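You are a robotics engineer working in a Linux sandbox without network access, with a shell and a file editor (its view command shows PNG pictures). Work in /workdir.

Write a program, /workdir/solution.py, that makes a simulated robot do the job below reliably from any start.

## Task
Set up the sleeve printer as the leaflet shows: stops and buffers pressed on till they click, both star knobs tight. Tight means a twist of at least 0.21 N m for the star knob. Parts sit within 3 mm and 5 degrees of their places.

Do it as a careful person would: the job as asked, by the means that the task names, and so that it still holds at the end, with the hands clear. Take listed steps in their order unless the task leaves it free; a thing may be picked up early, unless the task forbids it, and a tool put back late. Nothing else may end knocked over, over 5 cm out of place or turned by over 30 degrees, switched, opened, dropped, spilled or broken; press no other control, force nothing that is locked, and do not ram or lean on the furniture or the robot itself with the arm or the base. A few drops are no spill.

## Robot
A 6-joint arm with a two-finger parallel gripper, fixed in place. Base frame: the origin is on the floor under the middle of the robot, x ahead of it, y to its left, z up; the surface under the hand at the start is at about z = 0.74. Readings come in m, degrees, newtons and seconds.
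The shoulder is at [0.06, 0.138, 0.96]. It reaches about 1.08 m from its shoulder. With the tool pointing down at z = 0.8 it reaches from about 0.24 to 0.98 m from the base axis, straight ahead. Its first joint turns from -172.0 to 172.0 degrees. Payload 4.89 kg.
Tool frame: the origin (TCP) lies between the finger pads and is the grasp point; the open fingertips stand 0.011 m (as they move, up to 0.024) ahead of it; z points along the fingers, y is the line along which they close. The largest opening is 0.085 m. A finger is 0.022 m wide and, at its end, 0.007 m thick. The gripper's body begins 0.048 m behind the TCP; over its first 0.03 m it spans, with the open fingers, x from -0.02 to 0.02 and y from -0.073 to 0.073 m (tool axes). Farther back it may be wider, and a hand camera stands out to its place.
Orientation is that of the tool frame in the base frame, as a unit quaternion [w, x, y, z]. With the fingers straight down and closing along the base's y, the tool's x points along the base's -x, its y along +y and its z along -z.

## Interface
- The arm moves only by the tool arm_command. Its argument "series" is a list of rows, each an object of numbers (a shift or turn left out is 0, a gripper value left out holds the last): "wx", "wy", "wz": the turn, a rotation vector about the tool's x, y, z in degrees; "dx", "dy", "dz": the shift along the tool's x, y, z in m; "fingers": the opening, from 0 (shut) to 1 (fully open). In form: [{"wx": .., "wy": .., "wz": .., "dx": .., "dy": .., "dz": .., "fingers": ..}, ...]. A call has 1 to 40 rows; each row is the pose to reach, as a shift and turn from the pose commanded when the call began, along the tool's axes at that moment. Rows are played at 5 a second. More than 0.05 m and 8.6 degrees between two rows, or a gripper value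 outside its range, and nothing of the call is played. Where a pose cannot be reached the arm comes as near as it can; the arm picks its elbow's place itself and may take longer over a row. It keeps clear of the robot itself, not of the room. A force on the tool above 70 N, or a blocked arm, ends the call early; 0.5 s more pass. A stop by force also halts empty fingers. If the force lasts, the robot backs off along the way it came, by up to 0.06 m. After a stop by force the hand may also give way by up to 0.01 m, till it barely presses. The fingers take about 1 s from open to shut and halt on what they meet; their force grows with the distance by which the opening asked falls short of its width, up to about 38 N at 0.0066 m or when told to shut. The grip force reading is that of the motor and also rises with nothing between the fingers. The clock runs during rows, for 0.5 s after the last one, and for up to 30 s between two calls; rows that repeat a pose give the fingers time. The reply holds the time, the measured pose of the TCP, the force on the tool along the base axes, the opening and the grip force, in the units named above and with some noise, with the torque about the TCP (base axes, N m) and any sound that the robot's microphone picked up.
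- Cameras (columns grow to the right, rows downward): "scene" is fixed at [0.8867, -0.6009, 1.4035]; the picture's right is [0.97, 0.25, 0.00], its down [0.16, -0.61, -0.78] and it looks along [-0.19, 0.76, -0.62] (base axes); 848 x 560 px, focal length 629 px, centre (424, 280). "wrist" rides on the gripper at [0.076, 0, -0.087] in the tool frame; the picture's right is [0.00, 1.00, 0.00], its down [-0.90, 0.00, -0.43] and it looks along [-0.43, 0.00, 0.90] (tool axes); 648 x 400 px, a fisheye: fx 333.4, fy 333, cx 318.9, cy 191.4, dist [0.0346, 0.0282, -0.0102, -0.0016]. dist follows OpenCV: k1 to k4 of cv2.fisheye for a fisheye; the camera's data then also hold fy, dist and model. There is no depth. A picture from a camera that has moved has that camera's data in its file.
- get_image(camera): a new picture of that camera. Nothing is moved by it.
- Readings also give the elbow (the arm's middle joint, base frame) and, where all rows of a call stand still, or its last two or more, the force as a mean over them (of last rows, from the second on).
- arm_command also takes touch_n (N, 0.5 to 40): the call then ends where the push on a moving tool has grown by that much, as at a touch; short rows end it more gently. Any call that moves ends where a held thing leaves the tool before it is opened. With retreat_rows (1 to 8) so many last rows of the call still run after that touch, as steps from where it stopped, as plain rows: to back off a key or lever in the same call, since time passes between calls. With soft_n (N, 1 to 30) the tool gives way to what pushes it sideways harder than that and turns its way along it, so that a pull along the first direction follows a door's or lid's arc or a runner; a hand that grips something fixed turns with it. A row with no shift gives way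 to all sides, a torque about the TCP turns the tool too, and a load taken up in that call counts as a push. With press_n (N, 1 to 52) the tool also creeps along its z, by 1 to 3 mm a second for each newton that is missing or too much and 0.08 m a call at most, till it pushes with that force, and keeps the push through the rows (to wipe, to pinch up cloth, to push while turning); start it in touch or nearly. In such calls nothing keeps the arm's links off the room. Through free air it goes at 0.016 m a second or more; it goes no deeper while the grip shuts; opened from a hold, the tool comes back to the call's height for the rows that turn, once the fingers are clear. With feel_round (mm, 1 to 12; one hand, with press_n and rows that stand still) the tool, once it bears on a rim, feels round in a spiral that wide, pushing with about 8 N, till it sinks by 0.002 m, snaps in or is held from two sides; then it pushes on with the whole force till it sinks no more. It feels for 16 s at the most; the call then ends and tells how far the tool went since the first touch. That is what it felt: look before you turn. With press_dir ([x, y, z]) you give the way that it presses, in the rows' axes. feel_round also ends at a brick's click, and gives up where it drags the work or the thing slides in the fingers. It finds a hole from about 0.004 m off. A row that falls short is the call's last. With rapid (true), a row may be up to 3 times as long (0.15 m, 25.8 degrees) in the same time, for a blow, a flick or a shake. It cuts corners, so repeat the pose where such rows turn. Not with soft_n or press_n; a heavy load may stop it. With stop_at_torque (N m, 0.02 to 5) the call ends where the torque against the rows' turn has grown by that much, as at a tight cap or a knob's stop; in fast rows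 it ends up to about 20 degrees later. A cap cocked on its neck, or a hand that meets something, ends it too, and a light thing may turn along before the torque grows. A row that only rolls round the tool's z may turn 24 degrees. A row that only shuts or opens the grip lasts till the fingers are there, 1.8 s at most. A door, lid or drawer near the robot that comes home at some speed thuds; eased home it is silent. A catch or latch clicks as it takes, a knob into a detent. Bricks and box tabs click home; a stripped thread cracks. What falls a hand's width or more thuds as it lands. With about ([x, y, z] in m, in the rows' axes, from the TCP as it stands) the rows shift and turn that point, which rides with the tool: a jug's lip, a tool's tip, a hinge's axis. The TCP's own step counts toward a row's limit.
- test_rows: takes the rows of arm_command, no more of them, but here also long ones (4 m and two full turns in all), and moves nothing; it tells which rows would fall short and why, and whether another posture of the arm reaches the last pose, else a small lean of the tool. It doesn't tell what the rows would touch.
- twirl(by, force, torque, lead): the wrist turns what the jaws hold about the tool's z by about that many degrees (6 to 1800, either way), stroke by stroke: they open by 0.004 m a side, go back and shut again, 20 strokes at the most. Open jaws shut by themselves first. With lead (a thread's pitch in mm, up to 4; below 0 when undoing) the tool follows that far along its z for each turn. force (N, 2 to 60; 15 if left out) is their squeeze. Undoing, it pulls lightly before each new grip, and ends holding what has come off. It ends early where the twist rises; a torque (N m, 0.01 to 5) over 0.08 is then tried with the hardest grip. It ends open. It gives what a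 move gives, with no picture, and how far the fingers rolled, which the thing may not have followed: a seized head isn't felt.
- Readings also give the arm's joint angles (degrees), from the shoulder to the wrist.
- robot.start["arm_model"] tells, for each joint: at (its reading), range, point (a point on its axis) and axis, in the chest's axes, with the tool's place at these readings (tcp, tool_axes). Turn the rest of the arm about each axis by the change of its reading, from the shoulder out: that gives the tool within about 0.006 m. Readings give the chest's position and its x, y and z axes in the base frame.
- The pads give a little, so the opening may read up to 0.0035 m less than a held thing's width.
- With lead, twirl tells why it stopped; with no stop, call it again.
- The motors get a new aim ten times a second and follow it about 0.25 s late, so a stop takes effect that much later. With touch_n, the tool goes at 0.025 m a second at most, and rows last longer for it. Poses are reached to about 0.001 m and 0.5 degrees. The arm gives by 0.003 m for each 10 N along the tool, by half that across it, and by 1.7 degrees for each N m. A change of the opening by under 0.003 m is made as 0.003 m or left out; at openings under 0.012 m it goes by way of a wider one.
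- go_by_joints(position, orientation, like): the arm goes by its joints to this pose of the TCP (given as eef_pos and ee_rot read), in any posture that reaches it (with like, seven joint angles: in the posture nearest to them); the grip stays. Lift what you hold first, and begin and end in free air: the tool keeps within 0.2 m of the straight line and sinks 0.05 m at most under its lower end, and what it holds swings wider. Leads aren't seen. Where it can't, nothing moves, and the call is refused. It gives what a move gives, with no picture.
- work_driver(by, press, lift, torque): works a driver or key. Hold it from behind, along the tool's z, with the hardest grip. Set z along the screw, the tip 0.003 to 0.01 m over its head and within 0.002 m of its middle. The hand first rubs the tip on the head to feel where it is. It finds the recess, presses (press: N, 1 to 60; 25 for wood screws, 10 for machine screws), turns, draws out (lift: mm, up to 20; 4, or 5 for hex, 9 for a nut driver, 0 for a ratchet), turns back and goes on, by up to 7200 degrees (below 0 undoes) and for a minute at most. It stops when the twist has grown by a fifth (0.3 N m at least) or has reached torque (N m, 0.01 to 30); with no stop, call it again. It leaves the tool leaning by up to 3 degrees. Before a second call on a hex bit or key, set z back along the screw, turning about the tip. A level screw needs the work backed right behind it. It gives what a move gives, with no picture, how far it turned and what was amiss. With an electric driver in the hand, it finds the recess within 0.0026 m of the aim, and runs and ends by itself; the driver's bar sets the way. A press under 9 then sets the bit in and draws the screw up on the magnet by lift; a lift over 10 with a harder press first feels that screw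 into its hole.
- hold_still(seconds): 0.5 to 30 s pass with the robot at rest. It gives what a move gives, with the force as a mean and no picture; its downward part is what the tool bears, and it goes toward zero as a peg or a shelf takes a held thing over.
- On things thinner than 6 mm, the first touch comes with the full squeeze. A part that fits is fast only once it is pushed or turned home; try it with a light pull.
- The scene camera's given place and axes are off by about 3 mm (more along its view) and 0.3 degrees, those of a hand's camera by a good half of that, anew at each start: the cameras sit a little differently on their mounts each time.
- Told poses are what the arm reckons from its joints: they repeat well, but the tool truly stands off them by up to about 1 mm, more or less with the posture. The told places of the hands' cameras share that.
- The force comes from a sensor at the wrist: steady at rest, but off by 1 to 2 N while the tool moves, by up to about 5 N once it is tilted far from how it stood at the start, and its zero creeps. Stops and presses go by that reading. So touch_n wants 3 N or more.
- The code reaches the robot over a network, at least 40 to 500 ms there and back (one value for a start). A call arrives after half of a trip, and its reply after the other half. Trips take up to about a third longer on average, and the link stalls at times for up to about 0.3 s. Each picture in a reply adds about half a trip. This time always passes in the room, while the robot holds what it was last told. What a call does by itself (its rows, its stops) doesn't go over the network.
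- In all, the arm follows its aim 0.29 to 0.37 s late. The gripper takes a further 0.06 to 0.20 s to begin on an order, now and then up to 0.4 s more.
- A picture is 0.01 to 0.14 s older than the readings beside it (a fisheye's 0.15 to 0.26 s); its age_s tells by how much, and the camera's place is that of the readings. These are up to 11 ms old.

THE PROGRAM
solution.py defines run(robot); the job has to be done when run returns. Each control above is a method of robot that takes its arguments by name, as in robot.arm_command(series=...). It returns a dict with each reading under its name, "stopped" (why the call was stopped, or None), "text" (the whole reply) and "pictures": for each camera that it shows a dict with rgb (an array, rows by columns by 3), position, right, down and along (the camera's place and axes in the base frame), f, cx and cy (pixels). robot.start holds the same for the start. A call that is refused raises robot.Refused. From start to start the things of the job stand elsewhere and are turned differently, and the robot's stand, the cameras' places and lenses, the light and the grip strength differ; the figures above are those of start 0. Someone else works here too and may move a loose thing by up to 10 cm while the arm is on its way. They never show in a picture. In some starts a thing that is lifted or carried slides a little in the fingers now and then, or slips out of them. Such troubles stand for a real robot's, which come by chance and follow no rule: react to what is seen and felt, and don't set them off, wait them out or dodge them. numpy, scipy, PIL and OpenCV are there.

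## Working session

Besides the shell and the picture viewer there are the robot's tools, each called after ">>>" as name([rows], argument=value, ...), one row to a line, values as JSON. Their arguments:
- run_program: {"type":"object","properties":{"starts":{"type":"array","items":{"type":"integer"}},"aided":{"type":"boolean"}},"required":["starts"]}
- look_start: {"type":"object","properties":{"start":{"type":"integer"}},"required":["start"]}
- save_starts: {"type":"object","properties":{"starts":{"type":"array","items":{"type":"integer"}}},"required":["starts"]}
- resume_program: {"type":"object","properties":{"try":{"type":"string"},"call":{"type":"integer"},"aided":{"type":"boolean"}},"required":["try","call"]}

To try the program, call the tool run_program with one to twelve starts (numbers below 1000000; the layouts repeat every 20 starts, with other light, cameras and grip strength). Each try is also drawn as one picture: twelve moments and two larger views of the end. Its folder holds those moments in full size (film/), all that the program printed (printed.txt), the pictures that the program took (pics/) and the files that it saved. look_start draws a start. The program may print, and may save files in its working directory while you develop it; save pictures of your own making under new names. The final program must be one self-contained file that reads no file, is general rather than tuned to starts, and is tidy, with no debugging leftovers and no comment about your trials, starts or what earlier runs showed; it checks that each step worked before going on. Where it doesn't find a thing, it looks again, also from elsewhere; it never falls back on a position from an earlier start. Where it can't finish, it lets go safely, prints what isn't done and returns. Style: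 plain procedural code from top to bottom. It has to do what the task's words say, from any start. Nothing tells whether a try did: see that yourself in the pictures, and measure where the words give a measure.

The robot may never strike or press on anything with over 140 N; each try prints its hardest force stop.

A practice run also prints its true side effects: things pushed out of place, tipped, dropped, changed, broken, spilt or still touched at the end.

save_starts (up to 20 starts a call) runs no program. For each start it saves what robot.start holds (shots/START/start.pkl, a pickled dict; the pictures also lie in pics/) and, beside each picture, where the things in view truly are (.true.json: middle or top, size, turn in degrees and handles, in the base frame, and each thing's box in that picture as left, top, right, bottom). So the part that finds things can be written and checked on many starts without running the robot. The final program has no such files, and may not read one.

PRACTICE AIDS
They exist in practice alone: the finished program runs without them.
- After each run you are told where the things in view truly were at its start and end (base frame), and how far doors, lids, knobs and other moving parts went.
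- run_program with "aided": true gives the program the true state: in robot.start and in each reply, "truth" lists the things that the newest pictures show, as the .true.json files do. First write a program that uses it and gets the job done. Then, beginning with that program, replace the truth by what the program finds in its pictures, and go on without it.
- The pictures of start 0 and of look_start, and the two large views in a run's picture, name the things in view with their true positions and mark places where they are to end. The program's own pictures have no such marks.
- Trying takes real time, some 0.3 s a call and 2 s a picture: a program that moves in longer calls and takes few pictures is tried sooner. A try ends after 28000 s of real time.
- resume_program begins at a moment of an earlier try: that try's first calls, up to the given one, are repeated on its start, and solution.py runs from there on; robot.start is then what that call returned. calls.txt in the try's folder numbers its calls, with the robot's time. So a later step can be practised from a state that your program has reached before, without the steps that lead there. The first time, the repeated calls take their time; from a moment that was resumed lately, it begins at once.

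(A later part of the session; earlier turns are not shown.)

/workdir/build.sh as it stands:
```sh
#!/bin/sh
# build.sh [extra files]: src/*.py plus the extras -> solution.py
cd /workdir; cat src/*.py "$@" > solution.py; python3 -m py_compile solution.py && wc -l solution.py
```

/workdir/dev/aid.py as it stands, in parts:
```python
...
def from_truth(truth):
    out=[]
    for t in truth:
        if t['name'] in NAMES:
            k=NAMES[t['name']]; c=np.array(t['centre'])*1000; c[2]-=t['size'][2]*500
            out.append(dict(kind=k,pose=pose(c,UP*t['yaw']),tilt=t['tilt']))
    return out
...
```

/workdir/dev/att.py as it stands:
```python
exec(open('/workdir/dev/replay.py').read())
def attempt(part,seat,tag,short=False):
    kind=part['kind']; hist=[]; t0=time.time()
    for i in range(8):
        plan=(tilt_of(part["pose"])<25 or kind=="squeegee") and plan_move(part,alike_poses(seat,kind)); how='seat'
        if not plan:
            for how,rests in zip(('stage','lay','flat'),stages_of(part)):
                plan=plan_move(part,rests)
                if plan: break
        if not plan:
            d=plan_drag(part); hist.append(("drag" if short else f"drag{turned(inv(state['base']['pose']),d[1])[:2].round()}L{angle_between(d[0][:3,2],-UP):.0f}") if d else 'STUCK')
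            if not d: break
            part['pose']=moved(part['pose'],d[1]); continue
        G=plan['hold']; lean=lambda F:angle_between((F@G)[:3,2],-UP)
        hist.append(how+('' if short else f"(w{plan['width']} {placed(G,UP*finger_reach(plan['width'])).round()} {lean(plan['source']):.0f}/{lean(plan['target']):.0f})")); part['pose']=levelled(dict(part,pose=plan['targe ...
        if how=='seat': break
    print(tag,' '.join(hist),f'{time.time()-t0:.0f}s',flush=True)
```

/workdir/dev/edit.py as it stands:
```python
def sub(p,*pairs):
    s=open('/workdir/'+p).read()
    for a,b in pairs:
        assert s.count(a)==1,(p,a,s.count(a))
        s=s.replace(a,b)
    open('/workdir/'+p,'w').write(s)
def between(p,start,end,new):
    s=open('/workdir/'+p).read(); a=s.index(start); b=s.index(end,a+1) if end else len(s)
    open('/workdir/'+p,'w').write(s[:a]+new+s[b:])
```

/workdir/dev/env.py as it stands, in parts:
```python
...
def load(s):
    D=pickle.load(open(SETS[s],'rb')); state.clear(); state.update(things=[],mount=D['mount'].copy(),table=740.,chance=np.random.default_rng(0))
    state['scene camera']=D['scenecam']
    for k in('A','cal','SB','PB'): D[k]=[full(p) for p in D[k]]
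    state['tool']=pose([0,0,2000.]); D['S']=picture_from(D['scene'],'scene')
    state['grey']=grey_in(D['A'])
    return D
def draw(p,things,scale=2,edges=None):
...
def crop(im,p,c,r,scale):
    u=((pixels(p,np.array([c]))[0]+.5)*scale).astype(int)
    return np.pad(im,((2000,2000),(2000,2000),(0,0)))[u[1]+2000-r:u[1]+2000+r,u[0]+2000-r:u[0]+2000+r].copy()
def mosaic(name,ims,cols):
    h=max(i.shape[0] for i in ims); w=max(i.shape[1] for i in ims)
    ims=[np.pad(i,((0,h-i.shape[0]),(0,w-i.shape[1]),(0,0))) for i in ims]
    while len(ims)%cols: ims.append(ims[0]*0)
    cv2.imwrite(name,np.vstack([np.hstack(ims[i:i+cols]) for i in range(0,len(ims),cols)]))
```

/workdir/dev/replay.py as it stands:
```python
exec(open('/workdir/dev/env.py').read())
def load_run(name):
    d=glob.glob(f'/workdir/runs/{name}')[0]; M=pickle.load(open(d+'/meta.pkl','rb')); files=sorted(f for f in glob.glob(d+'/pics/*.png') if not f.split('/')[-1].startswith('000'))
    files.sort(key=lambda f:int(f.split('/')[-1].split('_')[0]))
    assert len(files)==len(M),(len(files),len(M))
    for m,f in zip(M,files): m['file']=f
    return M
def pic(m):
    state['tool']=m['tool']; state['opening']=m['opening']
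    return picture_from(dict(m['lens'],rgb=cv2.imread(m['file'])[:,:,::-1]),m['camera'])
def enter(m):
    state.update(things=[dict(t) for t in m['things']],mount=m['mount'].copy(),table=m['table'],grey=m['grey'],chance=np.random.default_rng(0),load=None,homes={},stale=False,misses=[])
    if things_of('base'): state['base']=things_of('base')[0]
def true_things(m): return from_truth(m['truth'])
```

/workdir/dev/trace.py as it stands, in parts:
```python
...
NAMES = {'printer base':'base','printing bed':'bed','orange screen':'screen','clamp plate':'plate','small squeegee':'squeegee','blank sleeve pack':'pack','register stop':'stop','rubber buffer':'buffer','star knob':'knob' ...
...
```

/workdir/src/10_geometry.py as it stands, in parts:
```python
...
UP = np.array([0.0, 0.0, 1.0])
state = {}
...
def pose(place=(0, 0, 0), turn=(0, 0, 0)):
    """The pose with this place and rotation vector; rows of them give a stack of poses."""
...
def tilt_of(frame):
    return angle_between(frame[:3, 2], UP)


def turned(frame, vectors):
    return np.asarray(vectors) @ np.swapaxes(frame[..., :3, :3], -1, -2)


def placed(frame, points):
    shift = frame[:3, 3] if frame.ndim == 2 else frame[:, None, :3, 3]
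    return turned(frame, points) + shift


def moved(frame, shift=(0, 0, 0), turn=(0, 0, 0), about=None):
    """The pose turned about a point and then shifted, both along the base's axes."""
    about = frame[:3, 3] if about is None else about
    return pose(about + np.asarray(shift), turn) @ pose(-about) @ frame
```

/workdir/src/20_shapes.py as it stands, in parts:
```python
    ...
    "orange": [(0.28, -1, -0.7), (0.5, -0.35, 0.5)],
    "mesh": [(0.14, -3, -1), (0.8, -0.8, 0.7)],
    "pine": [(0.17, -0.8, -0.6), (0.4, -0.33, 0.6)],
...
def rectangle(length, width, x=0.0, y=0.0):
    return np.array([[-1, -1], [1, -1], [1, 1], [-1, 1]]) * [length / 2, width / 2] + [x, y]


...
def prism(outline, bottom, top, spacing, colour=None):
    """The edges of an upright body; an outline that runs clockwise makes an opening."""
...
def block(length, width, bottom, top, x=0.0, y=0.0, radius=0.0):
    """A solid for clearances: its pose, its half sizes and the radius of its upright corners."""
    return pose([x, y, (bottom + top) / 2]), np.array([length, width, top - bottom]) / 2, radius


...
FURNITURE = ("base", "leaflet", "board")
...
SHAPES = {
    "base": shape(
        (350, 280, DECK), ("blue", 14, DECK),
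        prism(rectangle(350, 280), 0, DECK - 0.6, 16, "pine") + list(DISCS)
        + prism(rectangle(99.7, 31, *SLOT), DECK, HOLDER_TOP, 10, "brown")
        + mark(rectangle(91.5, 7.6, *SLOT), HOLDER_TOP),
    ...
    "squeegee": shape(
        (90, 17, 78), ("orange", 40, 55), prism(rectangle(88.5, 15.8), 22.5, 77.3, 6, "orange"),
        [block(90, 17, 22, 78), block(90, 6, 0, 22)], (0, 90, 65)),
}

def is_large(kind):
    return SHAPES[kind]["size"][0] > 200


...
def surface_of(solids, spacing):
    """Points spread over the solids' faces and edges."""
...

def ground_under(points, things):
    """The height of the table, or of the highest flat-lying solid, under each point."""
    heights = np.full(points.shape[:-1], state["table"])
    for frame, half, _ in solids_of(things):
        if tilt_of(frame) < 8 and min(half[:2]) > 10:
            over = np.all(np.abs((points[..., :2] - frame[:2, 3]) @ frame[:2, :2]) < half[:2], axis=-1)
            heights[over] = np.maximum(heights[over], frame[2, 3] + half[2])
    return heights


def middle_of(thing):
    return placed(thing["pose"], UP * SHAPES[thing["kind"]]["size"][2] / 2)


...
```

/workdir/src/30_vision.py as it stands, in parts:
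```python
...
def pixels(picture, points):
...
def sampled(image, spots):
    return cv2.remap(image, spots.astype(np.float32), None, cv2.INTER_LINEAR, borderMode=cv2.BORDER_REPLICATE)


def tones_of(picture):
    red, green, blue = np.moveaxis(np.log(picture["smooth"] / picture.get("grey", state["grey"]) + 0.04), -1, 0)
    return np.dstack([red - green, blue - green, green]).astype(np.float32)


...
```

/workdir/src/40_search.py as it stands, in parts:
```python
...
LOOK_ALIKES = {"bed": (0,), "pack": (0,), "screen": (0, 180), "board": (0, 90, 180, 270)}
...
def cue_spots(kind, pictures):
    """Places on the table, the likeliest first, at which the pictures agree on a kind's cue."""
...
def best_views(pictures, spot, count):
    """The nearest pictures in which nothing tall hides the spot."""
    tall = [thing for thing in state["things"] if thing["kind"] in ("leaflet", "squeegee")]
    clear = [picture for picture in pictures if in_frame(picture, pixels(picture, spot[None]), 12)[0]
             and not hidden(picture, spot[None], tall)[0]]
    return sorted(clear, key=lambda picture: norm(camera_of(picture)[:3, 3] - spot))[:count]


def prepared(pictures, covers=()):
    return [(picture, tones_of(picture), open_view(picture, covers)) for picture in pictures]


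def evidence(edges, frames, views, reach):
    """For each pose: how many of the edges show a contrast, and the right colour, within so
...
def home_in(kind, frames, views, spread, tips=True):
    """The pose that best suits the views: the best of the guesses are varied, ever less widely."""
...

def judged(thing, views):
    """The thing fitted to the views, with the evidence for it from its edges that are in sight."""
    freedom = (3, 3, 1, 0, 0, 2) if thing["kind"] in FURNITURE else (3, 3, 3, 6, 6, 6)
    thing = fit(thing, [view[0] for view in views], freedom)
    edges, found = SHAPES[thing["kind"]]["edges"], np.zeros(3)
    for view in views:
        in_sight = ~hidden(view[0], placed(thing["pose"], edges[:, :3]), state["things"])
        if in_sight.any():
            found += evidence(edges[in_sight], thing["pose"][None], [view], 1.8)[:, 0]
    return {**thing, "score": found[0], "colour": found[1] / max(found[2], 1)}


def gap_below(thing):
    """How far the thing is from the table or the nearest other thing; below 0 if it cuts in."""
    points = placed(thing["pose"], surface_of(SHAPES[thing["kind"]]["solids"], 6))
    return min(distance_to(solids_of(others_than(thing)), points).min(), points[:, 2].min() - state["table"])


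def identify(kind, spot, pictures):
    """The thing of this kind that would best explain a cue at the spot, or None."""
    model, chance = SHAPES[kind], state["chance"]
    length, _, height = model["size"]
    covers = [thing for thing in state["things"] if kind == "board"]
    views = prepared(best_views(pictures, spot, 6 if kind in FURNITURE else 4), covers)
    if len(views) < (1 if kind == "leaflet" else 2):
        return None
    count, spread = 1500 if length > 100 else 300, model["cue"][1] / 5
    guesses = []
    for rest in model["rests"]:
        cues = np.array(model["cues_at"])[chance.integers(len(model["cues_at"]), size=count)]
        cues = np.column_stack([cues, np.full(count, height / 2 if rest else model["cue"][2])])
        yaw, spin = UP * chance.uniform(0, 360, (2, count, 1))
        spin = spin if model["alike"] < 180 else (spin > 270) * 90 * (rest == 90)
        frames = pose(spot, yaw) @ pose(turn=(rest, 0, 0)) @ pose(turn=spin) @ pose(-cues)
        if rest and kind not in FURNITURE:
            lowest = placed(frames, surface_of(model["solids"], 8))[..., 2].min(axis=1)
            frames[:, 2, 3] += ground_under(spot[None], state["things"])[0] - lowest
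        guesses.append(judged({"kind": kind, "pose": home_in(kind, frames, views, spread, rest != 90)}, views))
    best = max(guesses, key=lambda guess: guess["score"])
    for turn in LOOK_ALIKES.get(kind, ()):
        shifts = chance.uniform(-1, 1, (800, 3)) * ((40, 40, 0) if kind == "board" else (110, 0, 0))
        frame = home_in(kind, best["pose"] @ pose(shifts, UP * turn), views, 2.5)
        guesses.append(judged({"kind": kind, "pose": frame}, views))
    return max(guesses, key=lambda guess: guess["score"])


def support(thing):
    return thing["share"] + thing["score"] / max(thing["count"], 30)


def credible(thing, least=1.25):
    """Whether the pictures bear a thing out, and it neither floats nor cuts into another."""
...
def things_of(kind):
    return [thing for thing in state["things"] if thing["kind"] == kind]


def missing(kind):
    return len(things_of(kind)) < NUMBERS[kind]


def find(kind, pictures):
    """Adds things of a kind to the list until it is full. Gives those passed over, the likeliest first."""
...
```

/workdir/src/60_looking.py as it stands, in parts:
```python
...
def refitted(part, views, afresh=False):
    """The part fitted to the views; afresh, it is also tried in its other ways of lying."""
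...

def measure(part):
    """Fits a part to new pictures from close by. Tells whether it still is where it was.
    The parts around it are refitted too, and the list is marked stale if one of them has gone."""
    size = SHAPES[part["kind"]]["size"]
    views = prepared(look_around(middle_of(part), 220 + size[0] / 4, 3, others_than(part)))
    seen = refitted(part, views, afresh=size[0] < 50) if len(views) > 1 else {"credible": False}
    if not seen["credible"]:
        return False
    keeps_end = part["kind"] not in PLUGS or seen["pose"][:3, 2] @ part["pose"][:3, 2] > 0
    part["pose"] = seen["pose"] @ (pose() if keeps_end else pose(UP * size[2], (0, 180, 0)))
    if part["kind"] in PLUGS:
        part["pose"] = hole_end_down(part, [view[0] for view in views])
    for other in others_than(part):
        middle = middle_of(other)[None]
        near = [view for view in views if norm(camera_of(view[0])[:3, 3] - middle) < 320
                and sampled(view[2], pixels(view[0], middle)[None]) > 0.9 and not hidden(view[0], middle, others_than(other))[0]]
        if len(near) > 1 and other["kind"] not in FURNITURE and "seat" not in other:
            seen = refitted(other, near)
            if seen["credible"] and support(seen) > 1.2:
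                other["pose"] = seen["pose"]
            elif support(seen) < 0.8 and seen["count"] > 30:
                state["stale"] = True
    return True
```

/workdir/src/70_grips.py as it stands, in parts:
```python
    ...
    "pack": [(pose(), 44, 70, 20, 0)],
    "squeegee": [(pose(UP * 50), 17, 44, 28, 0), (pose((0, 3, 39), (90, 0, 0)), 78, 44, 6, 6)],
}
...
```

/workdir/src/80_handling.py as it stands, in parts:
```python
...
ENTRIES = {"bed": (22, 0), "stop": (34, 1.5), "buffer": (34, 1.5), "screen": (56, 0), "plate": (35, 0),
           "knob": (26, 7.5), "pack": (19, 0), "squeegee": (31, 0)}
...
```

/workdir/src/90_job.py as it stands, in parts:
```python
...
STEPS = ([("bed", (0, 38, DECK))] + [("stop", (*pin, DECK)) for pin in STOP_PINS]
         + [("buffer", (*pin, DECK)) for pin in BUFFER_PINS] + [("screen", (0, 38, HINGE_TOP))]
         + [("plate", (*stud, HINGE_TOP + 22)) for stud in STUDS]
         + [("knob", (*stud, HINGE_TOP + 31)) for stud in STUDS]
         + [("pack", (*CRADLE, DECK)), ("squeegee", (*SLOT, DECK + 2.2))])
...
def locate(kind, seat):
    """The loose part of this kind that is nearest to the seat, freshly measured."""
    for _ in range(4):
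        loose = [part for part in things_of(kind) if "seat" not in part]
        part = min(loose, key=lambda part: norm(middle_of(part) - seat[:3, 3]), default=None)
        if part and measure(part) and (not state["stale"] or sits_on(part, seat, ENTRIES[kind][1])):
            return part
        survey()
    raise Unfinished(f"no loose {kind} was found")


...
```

```bash
cd /workdir; cp -r src /workdir/v/src_ctx5; python3 - <<'E'
exec(open('/workdir/dev/edit.py').read())
sub('src/20_shapes.py',
('''    "mesh": [''','''    "blade": [(0.43, -3, -1), (0.9, -0.78, 0.7)],
    "mesh": ['''),
('''        (90, 17, 78), ("orange", 40, 55), prism(rectangle(88.5, 15.8), 22.5, 77.3, 6, "orange"),
        [block(90, 17, 22, 78), block(90, 6, 0, 22)], (0, 90, 65)),''',
'''        (90, 17, 78), ("orange", 40, 55),
        prism(rectangle(88.5, 15.8), 22.5, 77.3, 6, "orange") + prism(rectangle(90, 6), 0, 22, 12, "blade"),
        [block(90, 17, 22, 78), block(90, 6, 0, 22)], (0, 90)),'''),
('''def ground_under(points, things):
    """The height of the table, or of the highest flat-lying solid, under each point."""''',
'''def ground_under(points, things, least=20):
    """The height under each point: of the table, or of the highest flat-lying solid of this least width."""'''),
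('''min(half[:2]) > 10:''','''2 * min(half[:2]) > least:'''))
sub('src/40_search.py',
('''def judged(thing, views):''','''def lying_askew(kind, spot, views):
    """The pose that best suits the views among those in which a fallen thing leans on others."""
    model, chance = SHAPES[kind], state["chance"]
    length, width, height = model["size"]
    body = surface_of(model["solids"], 20) - UP * height / 2
    roll, pitch, yaw = chance.uniform(-1, 1, (3, 4000, 1)) * np.eye(3)[:, None]
    frames = pose(spot, yaw * 180) @ pose(turn=pitch * 4000 / length) @ pose(turn=roll * (45 if is_large(kind) else 180))
    for size in np.geomspace(length / 10, 3, 7):
        noise = chance.normal(size=(len(frames), 6)) * size
        frames = pose(noise[:, :3]) @ frames @ pose(turn=noise[:, 3:] * 60 / [max(width, height), length, length])
        points = placed(frames, body)
        frames[:, 2, 3] += (ground_under(points, state["things"], 3) - points[..., 2]).max(axis=1)
        edges = model["edges"][chance.permutation(len(model["edges"]))[:90]]
        score = evidence(edges, frames @ pose(-UP * height / 2), views, size * 0.7)[0]
        frames = frames[np.argsort(-score)[np.arange(1000) % 40]]
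    return home_in(kind, frames[:20] @ pose(-UP * height / 2), views, 3)


def judged(thing, views):'''),
('''    best = max(guesses, key=lambda guess: guess["score"])
    for turn in LOOK_ALIKES.get(kind, ()):''','''    if length > 50 and kind not in FURNITURE and not any(credible(guess, 1.5) for guess in guesses):
        guesses += [judged({"kind": kind, "pose": lying_askew(kind, spot, views)}, views) for _ in range(2)]
    best = max(guesses, key=lambda guess: guess["score"])
    for turn in LOOK_ALIKES.get(kind, ()):'''))
E
cat > dev/t22.py <<'E'
exec(open('/workdir/dev/replay.py').read())
CASES=[('019_start60','squeegee',1791,1835),('019_start63','squeegee',1873,1923),('019_start65','squeegee',1251,1283),('019_start62','pack',1237,1270),('019_start62','pack',1271,1303),('019_start62','squeegee',1405,1449),('019_start62','squeegee',1450,1482),('019_start64','screen',699,730),('019_start64','screen',731,773),('018_start43','bed',102,135)]
ims=[]
for r,kind,a,b in [CASES[int(i)] for i in sys.argv[1:]] or CASES:
    M=load_run(r); Q=[m for m in M if a<=m['n']<=b and m['camera']=='wrist']; last=[m for m in M if m['n']>b][0]
    T=[t for m in Q for t in from_truth(m['truth']) if t['kind']==kind][-1]; c=middle_of(T)
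    enter(last); state['things']=[t for t in state['things'] if t['kind'] in FURNITURE or 'seat' in t]; pics=[pic(m) for m in Q[:11]]
    sp=np.array(cue_spots(kind,pics)); d=norm((sp-c)[:,:2],axis=1); t0=time.time()
    d2=find(kind,pics); t=(things_of(kind)+d2)[0]
    print(r,kind,'rank',d.argmin(),round(d.min()),len(sp),'found',not missing(kind),'err',(middle_of(t)-c).round(1),f"tilt {tilt_of(t['pose']):.0f}/{T['tilt']} sup {support(t):.2f} col {t['colour']:.2f} gap {gap_below(t):.1f} {time.time()-t0:.0f}s",flush=True)
    p=best_views(pics,c,1)[0]; ims.append(crop(draw(p,[t],1.5),p,c,150,1.5))
mosaic('v/a.png',ims,4)
E
python3 dev/t22.py
```

```text
019_start60 squeegee rank 1 22 13 found True err [ 0.4 -1.2  0. ] tilt 93/90 sup 1.73 col 0.89 gap -1.7 7sTraceback (most recent call last):
  File "/workdir/dev/t22.py", line 11, in <module>
    p=best_views(pics,c,1)[0]; ims.append(crop(draw(p,[t],1.5),p,c,150,1.5))
      ~~~~~~~~~~~~~~~~~~~~^^^
IndexError: list index out of range
```

```bash
cd /workdir; sed -i 's/p=best_views(pics,c,1)\[0\]/state["things"]=[]; p=best_views(pics,c,1)[0]/' dev/t22.py; python3 dev/t22.py
```

```text
019_start60 squeegee rank 1 22 13 found True err [ 0.4 -1.2  0. ] tilt 93/90 sup 1.73 col 0.89 gap -1.7 6s
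019_start63 squeegee rank 1 25 13 found True err [ 0.2  0.9 -0.4] tilt 105/104 sup 1.71 col 0.72 gap 0.1 11s
019_start65 squeegee rank 1 12 13 found False err [13.3 12.2 11.1] tilt 95/117 sup 1.10 col 0.50 gap 5.6 70sTraceback (most recent call last):
  File "/workdir/dev/t22.py", line 8, in <module>
    sp=np.array(cue_spots(kind,pics)); d=norm((sp-c)[:,:2],axis=1); t0=time.time()
                                               ~~^~
ValueError: operands could not be broadcast together with shapes (0,) (3,) 
```

```bash
cd /workdir; python3 - <<'E'
s=open('dev/t22.py').read()
s=s.replace("sp=np.array(cue_spots(kind,pics));","sp=np.array(cue_spots(kind,pics)+[np.zeros(3)]);").replace("t=(things_of(kind)+d2)[0]","t=(things_of(kind)+d2+[identify(kind,c+[8,8,0],pics)])[0]")
open('dev/t22.py','w').write(s)
E
python3 dev/t22.py 2 3 4 5 6 7 8 9
```

```text
019_start65 squeegee rank 1 12 14 found False err [13.3 12.2 11.1] tilt 95/117 sup 1.10 col 0.50 gap 5.6 75s
019_start62 pack rank 0 611 1 found False err [16.1 23.1 44.7] tilt 7/35 sup 0.35 col 0.12 gap 3.3 7s
019_start62 pack rank 0 611 1 found False err [-2.4 -0.8 11.6] tilt 48/35 sup 0.72 col 0.04 gap -0.7 7s
019_start62 squeegee rank 1 4 16 found True err [ 0.2 -0.3 -0.2] tilt 158/158 sup 1.49 col 0.60 gap 0.4 15s
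019_start62 squeegee rank 2 4 16 found True err [-0.2  0.   0.6] tilt 158/158 sup 1.47 col 0.50 gap 0.9 20s
019_start64 screen rank 0 52 3 found True err [ 0.8 -0.3  0.3] tilt 18/18 sup 1.50 col 0.72 gap -0.2 42s
019_start64 screen rank 0 52 4 found True err [ 0.4 -0.4  0.7] tilt 18/18 sup 1.55 col 0.73 gap 0.2 40s
018_start43 bed rank 0 50 2 found True err [-0.1 -0.4 -0.1] tilt 22/22 sup 1.99 col 0.85 gap -0.0 7s
```

View /workdir/v/a.png

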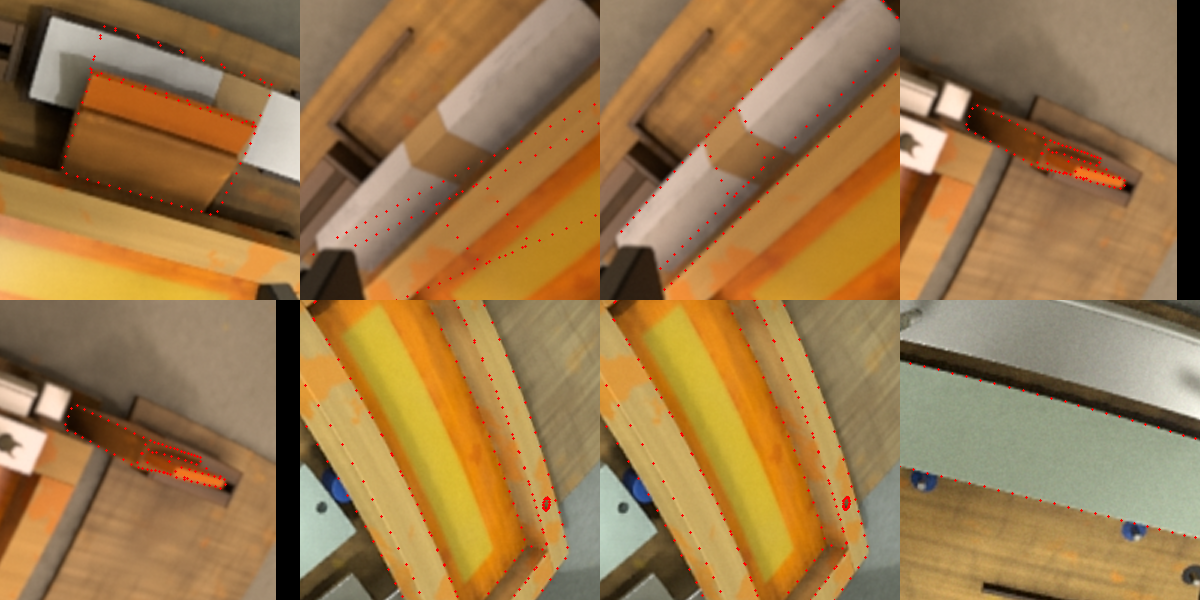

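```bash
cd /workdir; cat > dev/t23.py <<'E'
exec(open('/workdir/dev/att.py').read())
M=load_run('019_start62'); Q=[m for m in M if 1271<=m['n']<=1303 and m['camera']=='wrist']; last=[m for m in M if m['n']>1303][0]
T=[t for m in Q for t in from_truth(m['truth']) if t['kind']=='pack'][-1]; c=middle_of(T); enter(last)
pts=c+turned(T['pose'],[[x,0,8] for x in(-80,-50,50,80)])
for p in best_views([pic(m) for m in Q],c,4): print(sampled(tones_of(p),pixels(p,pts)[None])[0].round(2).tolist())
E
python3 dev/t23.py | sed -E 's/([0-9]\.[0-9]{2})[0-9]+/\1/g'
```

```text
[[0.0, 0.03, -0.11], [-0.0, 0.05, -0.07], [0.0, 0.07, 0.01], [0.00, 0.07, 0.10]]
[[-0.0, 0.07, -0.01], [-0.0, 0.07, -0.01], [-0.0, 0.07, 0.02], [-0.0, 0.07, 0.03]]
[[0.00, 0.07, -0.00], [0.0, 0.07, 0.0], [0.0, 0.07, 0.03], [0.0, 0.07, 0.05]]
[[0.00, 0.07, 0.01], [0.00, 0.07, 0.05], [0.00, 0.07, 0.11], [0.0, 0.07, 0.12]]
```

```bash
cd /workdir; python3 - <<'E'
exec(open('/workdir/dev/edit.py').read())
sub('src/70_grips.py',
('''    "squeegee": [(pose(UP * 50), 17, 44, 28, 0), (pose((0, 3, 39), (90, 0, 0)), 78, 44, 6, 6)],''',
'''    "squeegee": [(pose(UP * 50), 17, 44, 28, 0), (pose(UP * 42, (180, 0, 0)), 17, 44, 20, 4),
                 (pose((0, 3, 39), (90, 0, 0)), 78, 44, 6, 6)],'''))
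sub('src/90_job.py',
('''    for _ in range(4):
        loose =''','''    for _ in range(4):
        fallen = {"kind": kind, "pose": moved(seat, UP * ENTRIES[kind][1])}
        if missing(kind) and measure(fallen, 1.25):
            state["things"].append(fallen)
        loose ='''))
sub('src/60_looking.py',
('''def measure(part):''','''def measure(part, least=0.9):'''),
('''    seen = refitted(part, views, afresh=size[0] < 50) if len(views) > 1 else {"credible": False}
    if not seen["credible"]:
        return False''','''    seen = refitted(part, views, afresh=size[0] < 50) if len(views) > 1 else {"credible": False}
    if not seen["credible"] or support(seen) < least:
        return False'''))
E
cat > dev/t24.py <<'E'
exec(open('/workdir/dev/att.py').read())
CASES=[('019_start60','squeegee',1791,1835),('019_start63','squeegee',1873,1923),('019_start62','squeegee',1405,1449),('019_start64','screen',699,730)]
for r,kind,a,b in CASES:
    M=load_run(r); Q=[m for m in M if a<=m['n']<=b and m['camera']=='wrist']; last=[m for m in M if m['n']>b][0]
    enter(last); state['things']=[t for t in state['things'] if t['kind']!=kind]; pics=[pic(m) for m in Q[:11]]
    first=[m for m in M if any(t['kind']==kind for t in m['things'])][0]; state['homes']={kind:[t for t in first['things'] if t['kind']==kind][0]['pose']}
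    find(kind,pics); t=things_of(kind)[0]
    attempt(t,state['base']['pose']@pose(dict(STEPS)[kind]),r+f' {tilt_of(t["pose"]):.0f}')
E
python3 dev/t24.py; grep -n "homes" src/*.py
```

```text
019_start60 93 flat(w78 [ 0.  4. 39.] 3/0) lay(w78 [ 0.  0. 39.] 45/45) seat(w17 [ 0.  0. 54.] 45/45) 13s
019_start63 105 flat(w78 [ 0.  4. 39.] 15/0) lay(w78 [21.  2. 39.] 45/45) seat(w17 [ 0.  0. 54.] 45/45) 10s
019_start62 158 lay(w17 [ 0. -0. 34.] 38/30) seat(w17 [ 0.  0. 54.] 45/45) 20s
019_start64 18 seat(w25 [-35.  62.   6.] 18/0) 3s
src/70_grips.py:109:        return alike_poses(state["homes"].get(part["kind"], part["pose"]), part["kind"])
src/80_handling.py:159:        state["homes"][kind] = part["pose"]
src/90_job.py:53:    state.update(robot=robot, things=[], load=None, homes={}, clicks=0, surveys=-1, stale=False, table=TABLE,
```

```bash
cd /workdir; cat > dev/t25.py <<'E'
exec(open('/workdir/dev/replay.py').read())
for r in sys.argv[1:]:
    M=load_run(r); out=[]
    for i,(kind,place) in enumerate(STEPS):
        # pictures taken while this seat was still empty but the step before was done
        Q=[m for m in M if m['camera']=='wrist' and not m['load'] and m['label'].startswith(('measure','find_base')) and sum('seat' in t for t in m['things'])<=i and m['grey'] is not None]
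        ref=[m for m in M if sum('seat' in t for t in m['things'])==i and any(t['kind']=='base' for t in m['things']) and m['label'].startswith('measure')][0]
        Q=[m for m in Q if m['n']<=ref['n']]
        if i>=7: Q=Q[-7:]
        enter(ref); seat=state['base']['pose']@pose(place); f={'kind':kind,'pose':moved(seat,UP*ENTRIES[kind][1])}
        Q=sorted(Q,key=lambda m:norm((m['tool']@m['mount'])[:3,3]-seat[:3,3]))[:6]
        V=prepared(best_views([pic(m) for m in Q],middle_of(f),3))
        if len(V)<2: continue
        s=refitted(f,V,afresh=SHAPES[kind]['size'][0]<50); out.append(f"{kind[:3]} {support(s):.2f}{'*' if s['credible'] else ''}")
    print(r,' '.join(out),flush=True)
E
python3 dev/t25.py 018_start42 018_start44 018_start47 018_start51 018_start53
```

```text
018_start42 bed 0.21 sto 1.80 sto 0.93* sto 0.99* buf 0.94* buf 0.98* scr 0.27 pla 0.89 pla 0.86 kno 0.58 kno 0.81 pac 0.82 squ 0.65
018_start44 bed 0.38 sto 1.73 sto 0.87 sto 1.83 buf 0.99* buf 0.86 scr 0.32 pla 0.94 pla 0.86 kno 0.66 kno 1.03* pac 0.93
018_start47 bed 0.31 sto 1.27 sto 0.80 sto 1.95 buf 0.99* buf 1.90 scr 0.30 pla 0.87 pla 1.07 kno 0.72 kno 1.16* pac 0.88 squ 0.68
018_start51 bed 0.23 sto 1.05* sto 0.74 sto 0.95* buf 0.85 buf 0.80 scr 0.25 pla 0.88 pla 1.04 kno 0.91* pac 0.84
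018_start53 bed 0.21 sto 0.96* sto 0.76 sto 0.72 buf 0.93* buf 0.90* scr 0.26 pla 0.91 pla 0.88 kno 1.06* pac 0.84 squ 0.61
```

```bash
cd /workdir; sed -i 's/measure(fallen, 1.25)/measure(fallen, 1.35)/' src/90_job.py; cat > dev/t26.py <<'E'
exec(open('/workdir/dev/replay.py').read())
import collections
for d in sorted(glob.glob('/workdir/runs/01[2-9]_*/meta.pkl')):
    M=pickle.load(open(d,'rb')); P=collections.defaultdict(list); names=set()
    for m in M:
        for t in m['truth']:
            names.add(t['name'])
            if NAMES.get(t['name']) in('base','board') or t['name'] not in NAMES: P[t['name']].append(t.get('centre',t.get('top',[0,0,0]))+[t.get('yaw',0)/1000])
    s={k:(np.ptp(v,axis=0)*1000).round(1).tolist() for k,v in P.items() if np.ptp(v,axis=0).max()>0.0011}
    if s: print(d.split('/')[3],s)
print(names)
E
python3 dev/t26.py; grep -l "moved\b" runs/018*/calls.txt | head -2; cat runs/018_start44/printed.txt | head
```

```text
019_start63 {'press parts board': [16.0, 16.0, 0.0, 1.0]}
019_start64 {'screen board': [2.0, 2.0, 0.0, 1.0]}
{'printer leaflet', 'small squeegee', 'clamp plate', 'register stop', 'printer base', 'press parts board', 'rubber buffer', 'screen board', 'hinge plate', 'printing bed', 'star knob', 'orange screen', 'blank sleeve pack'}
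The printer is set up.
```

```bash
cd /workdir; ./build.sh dev/trace.py dev/drop.py
```

```text
1605 solution.py
```

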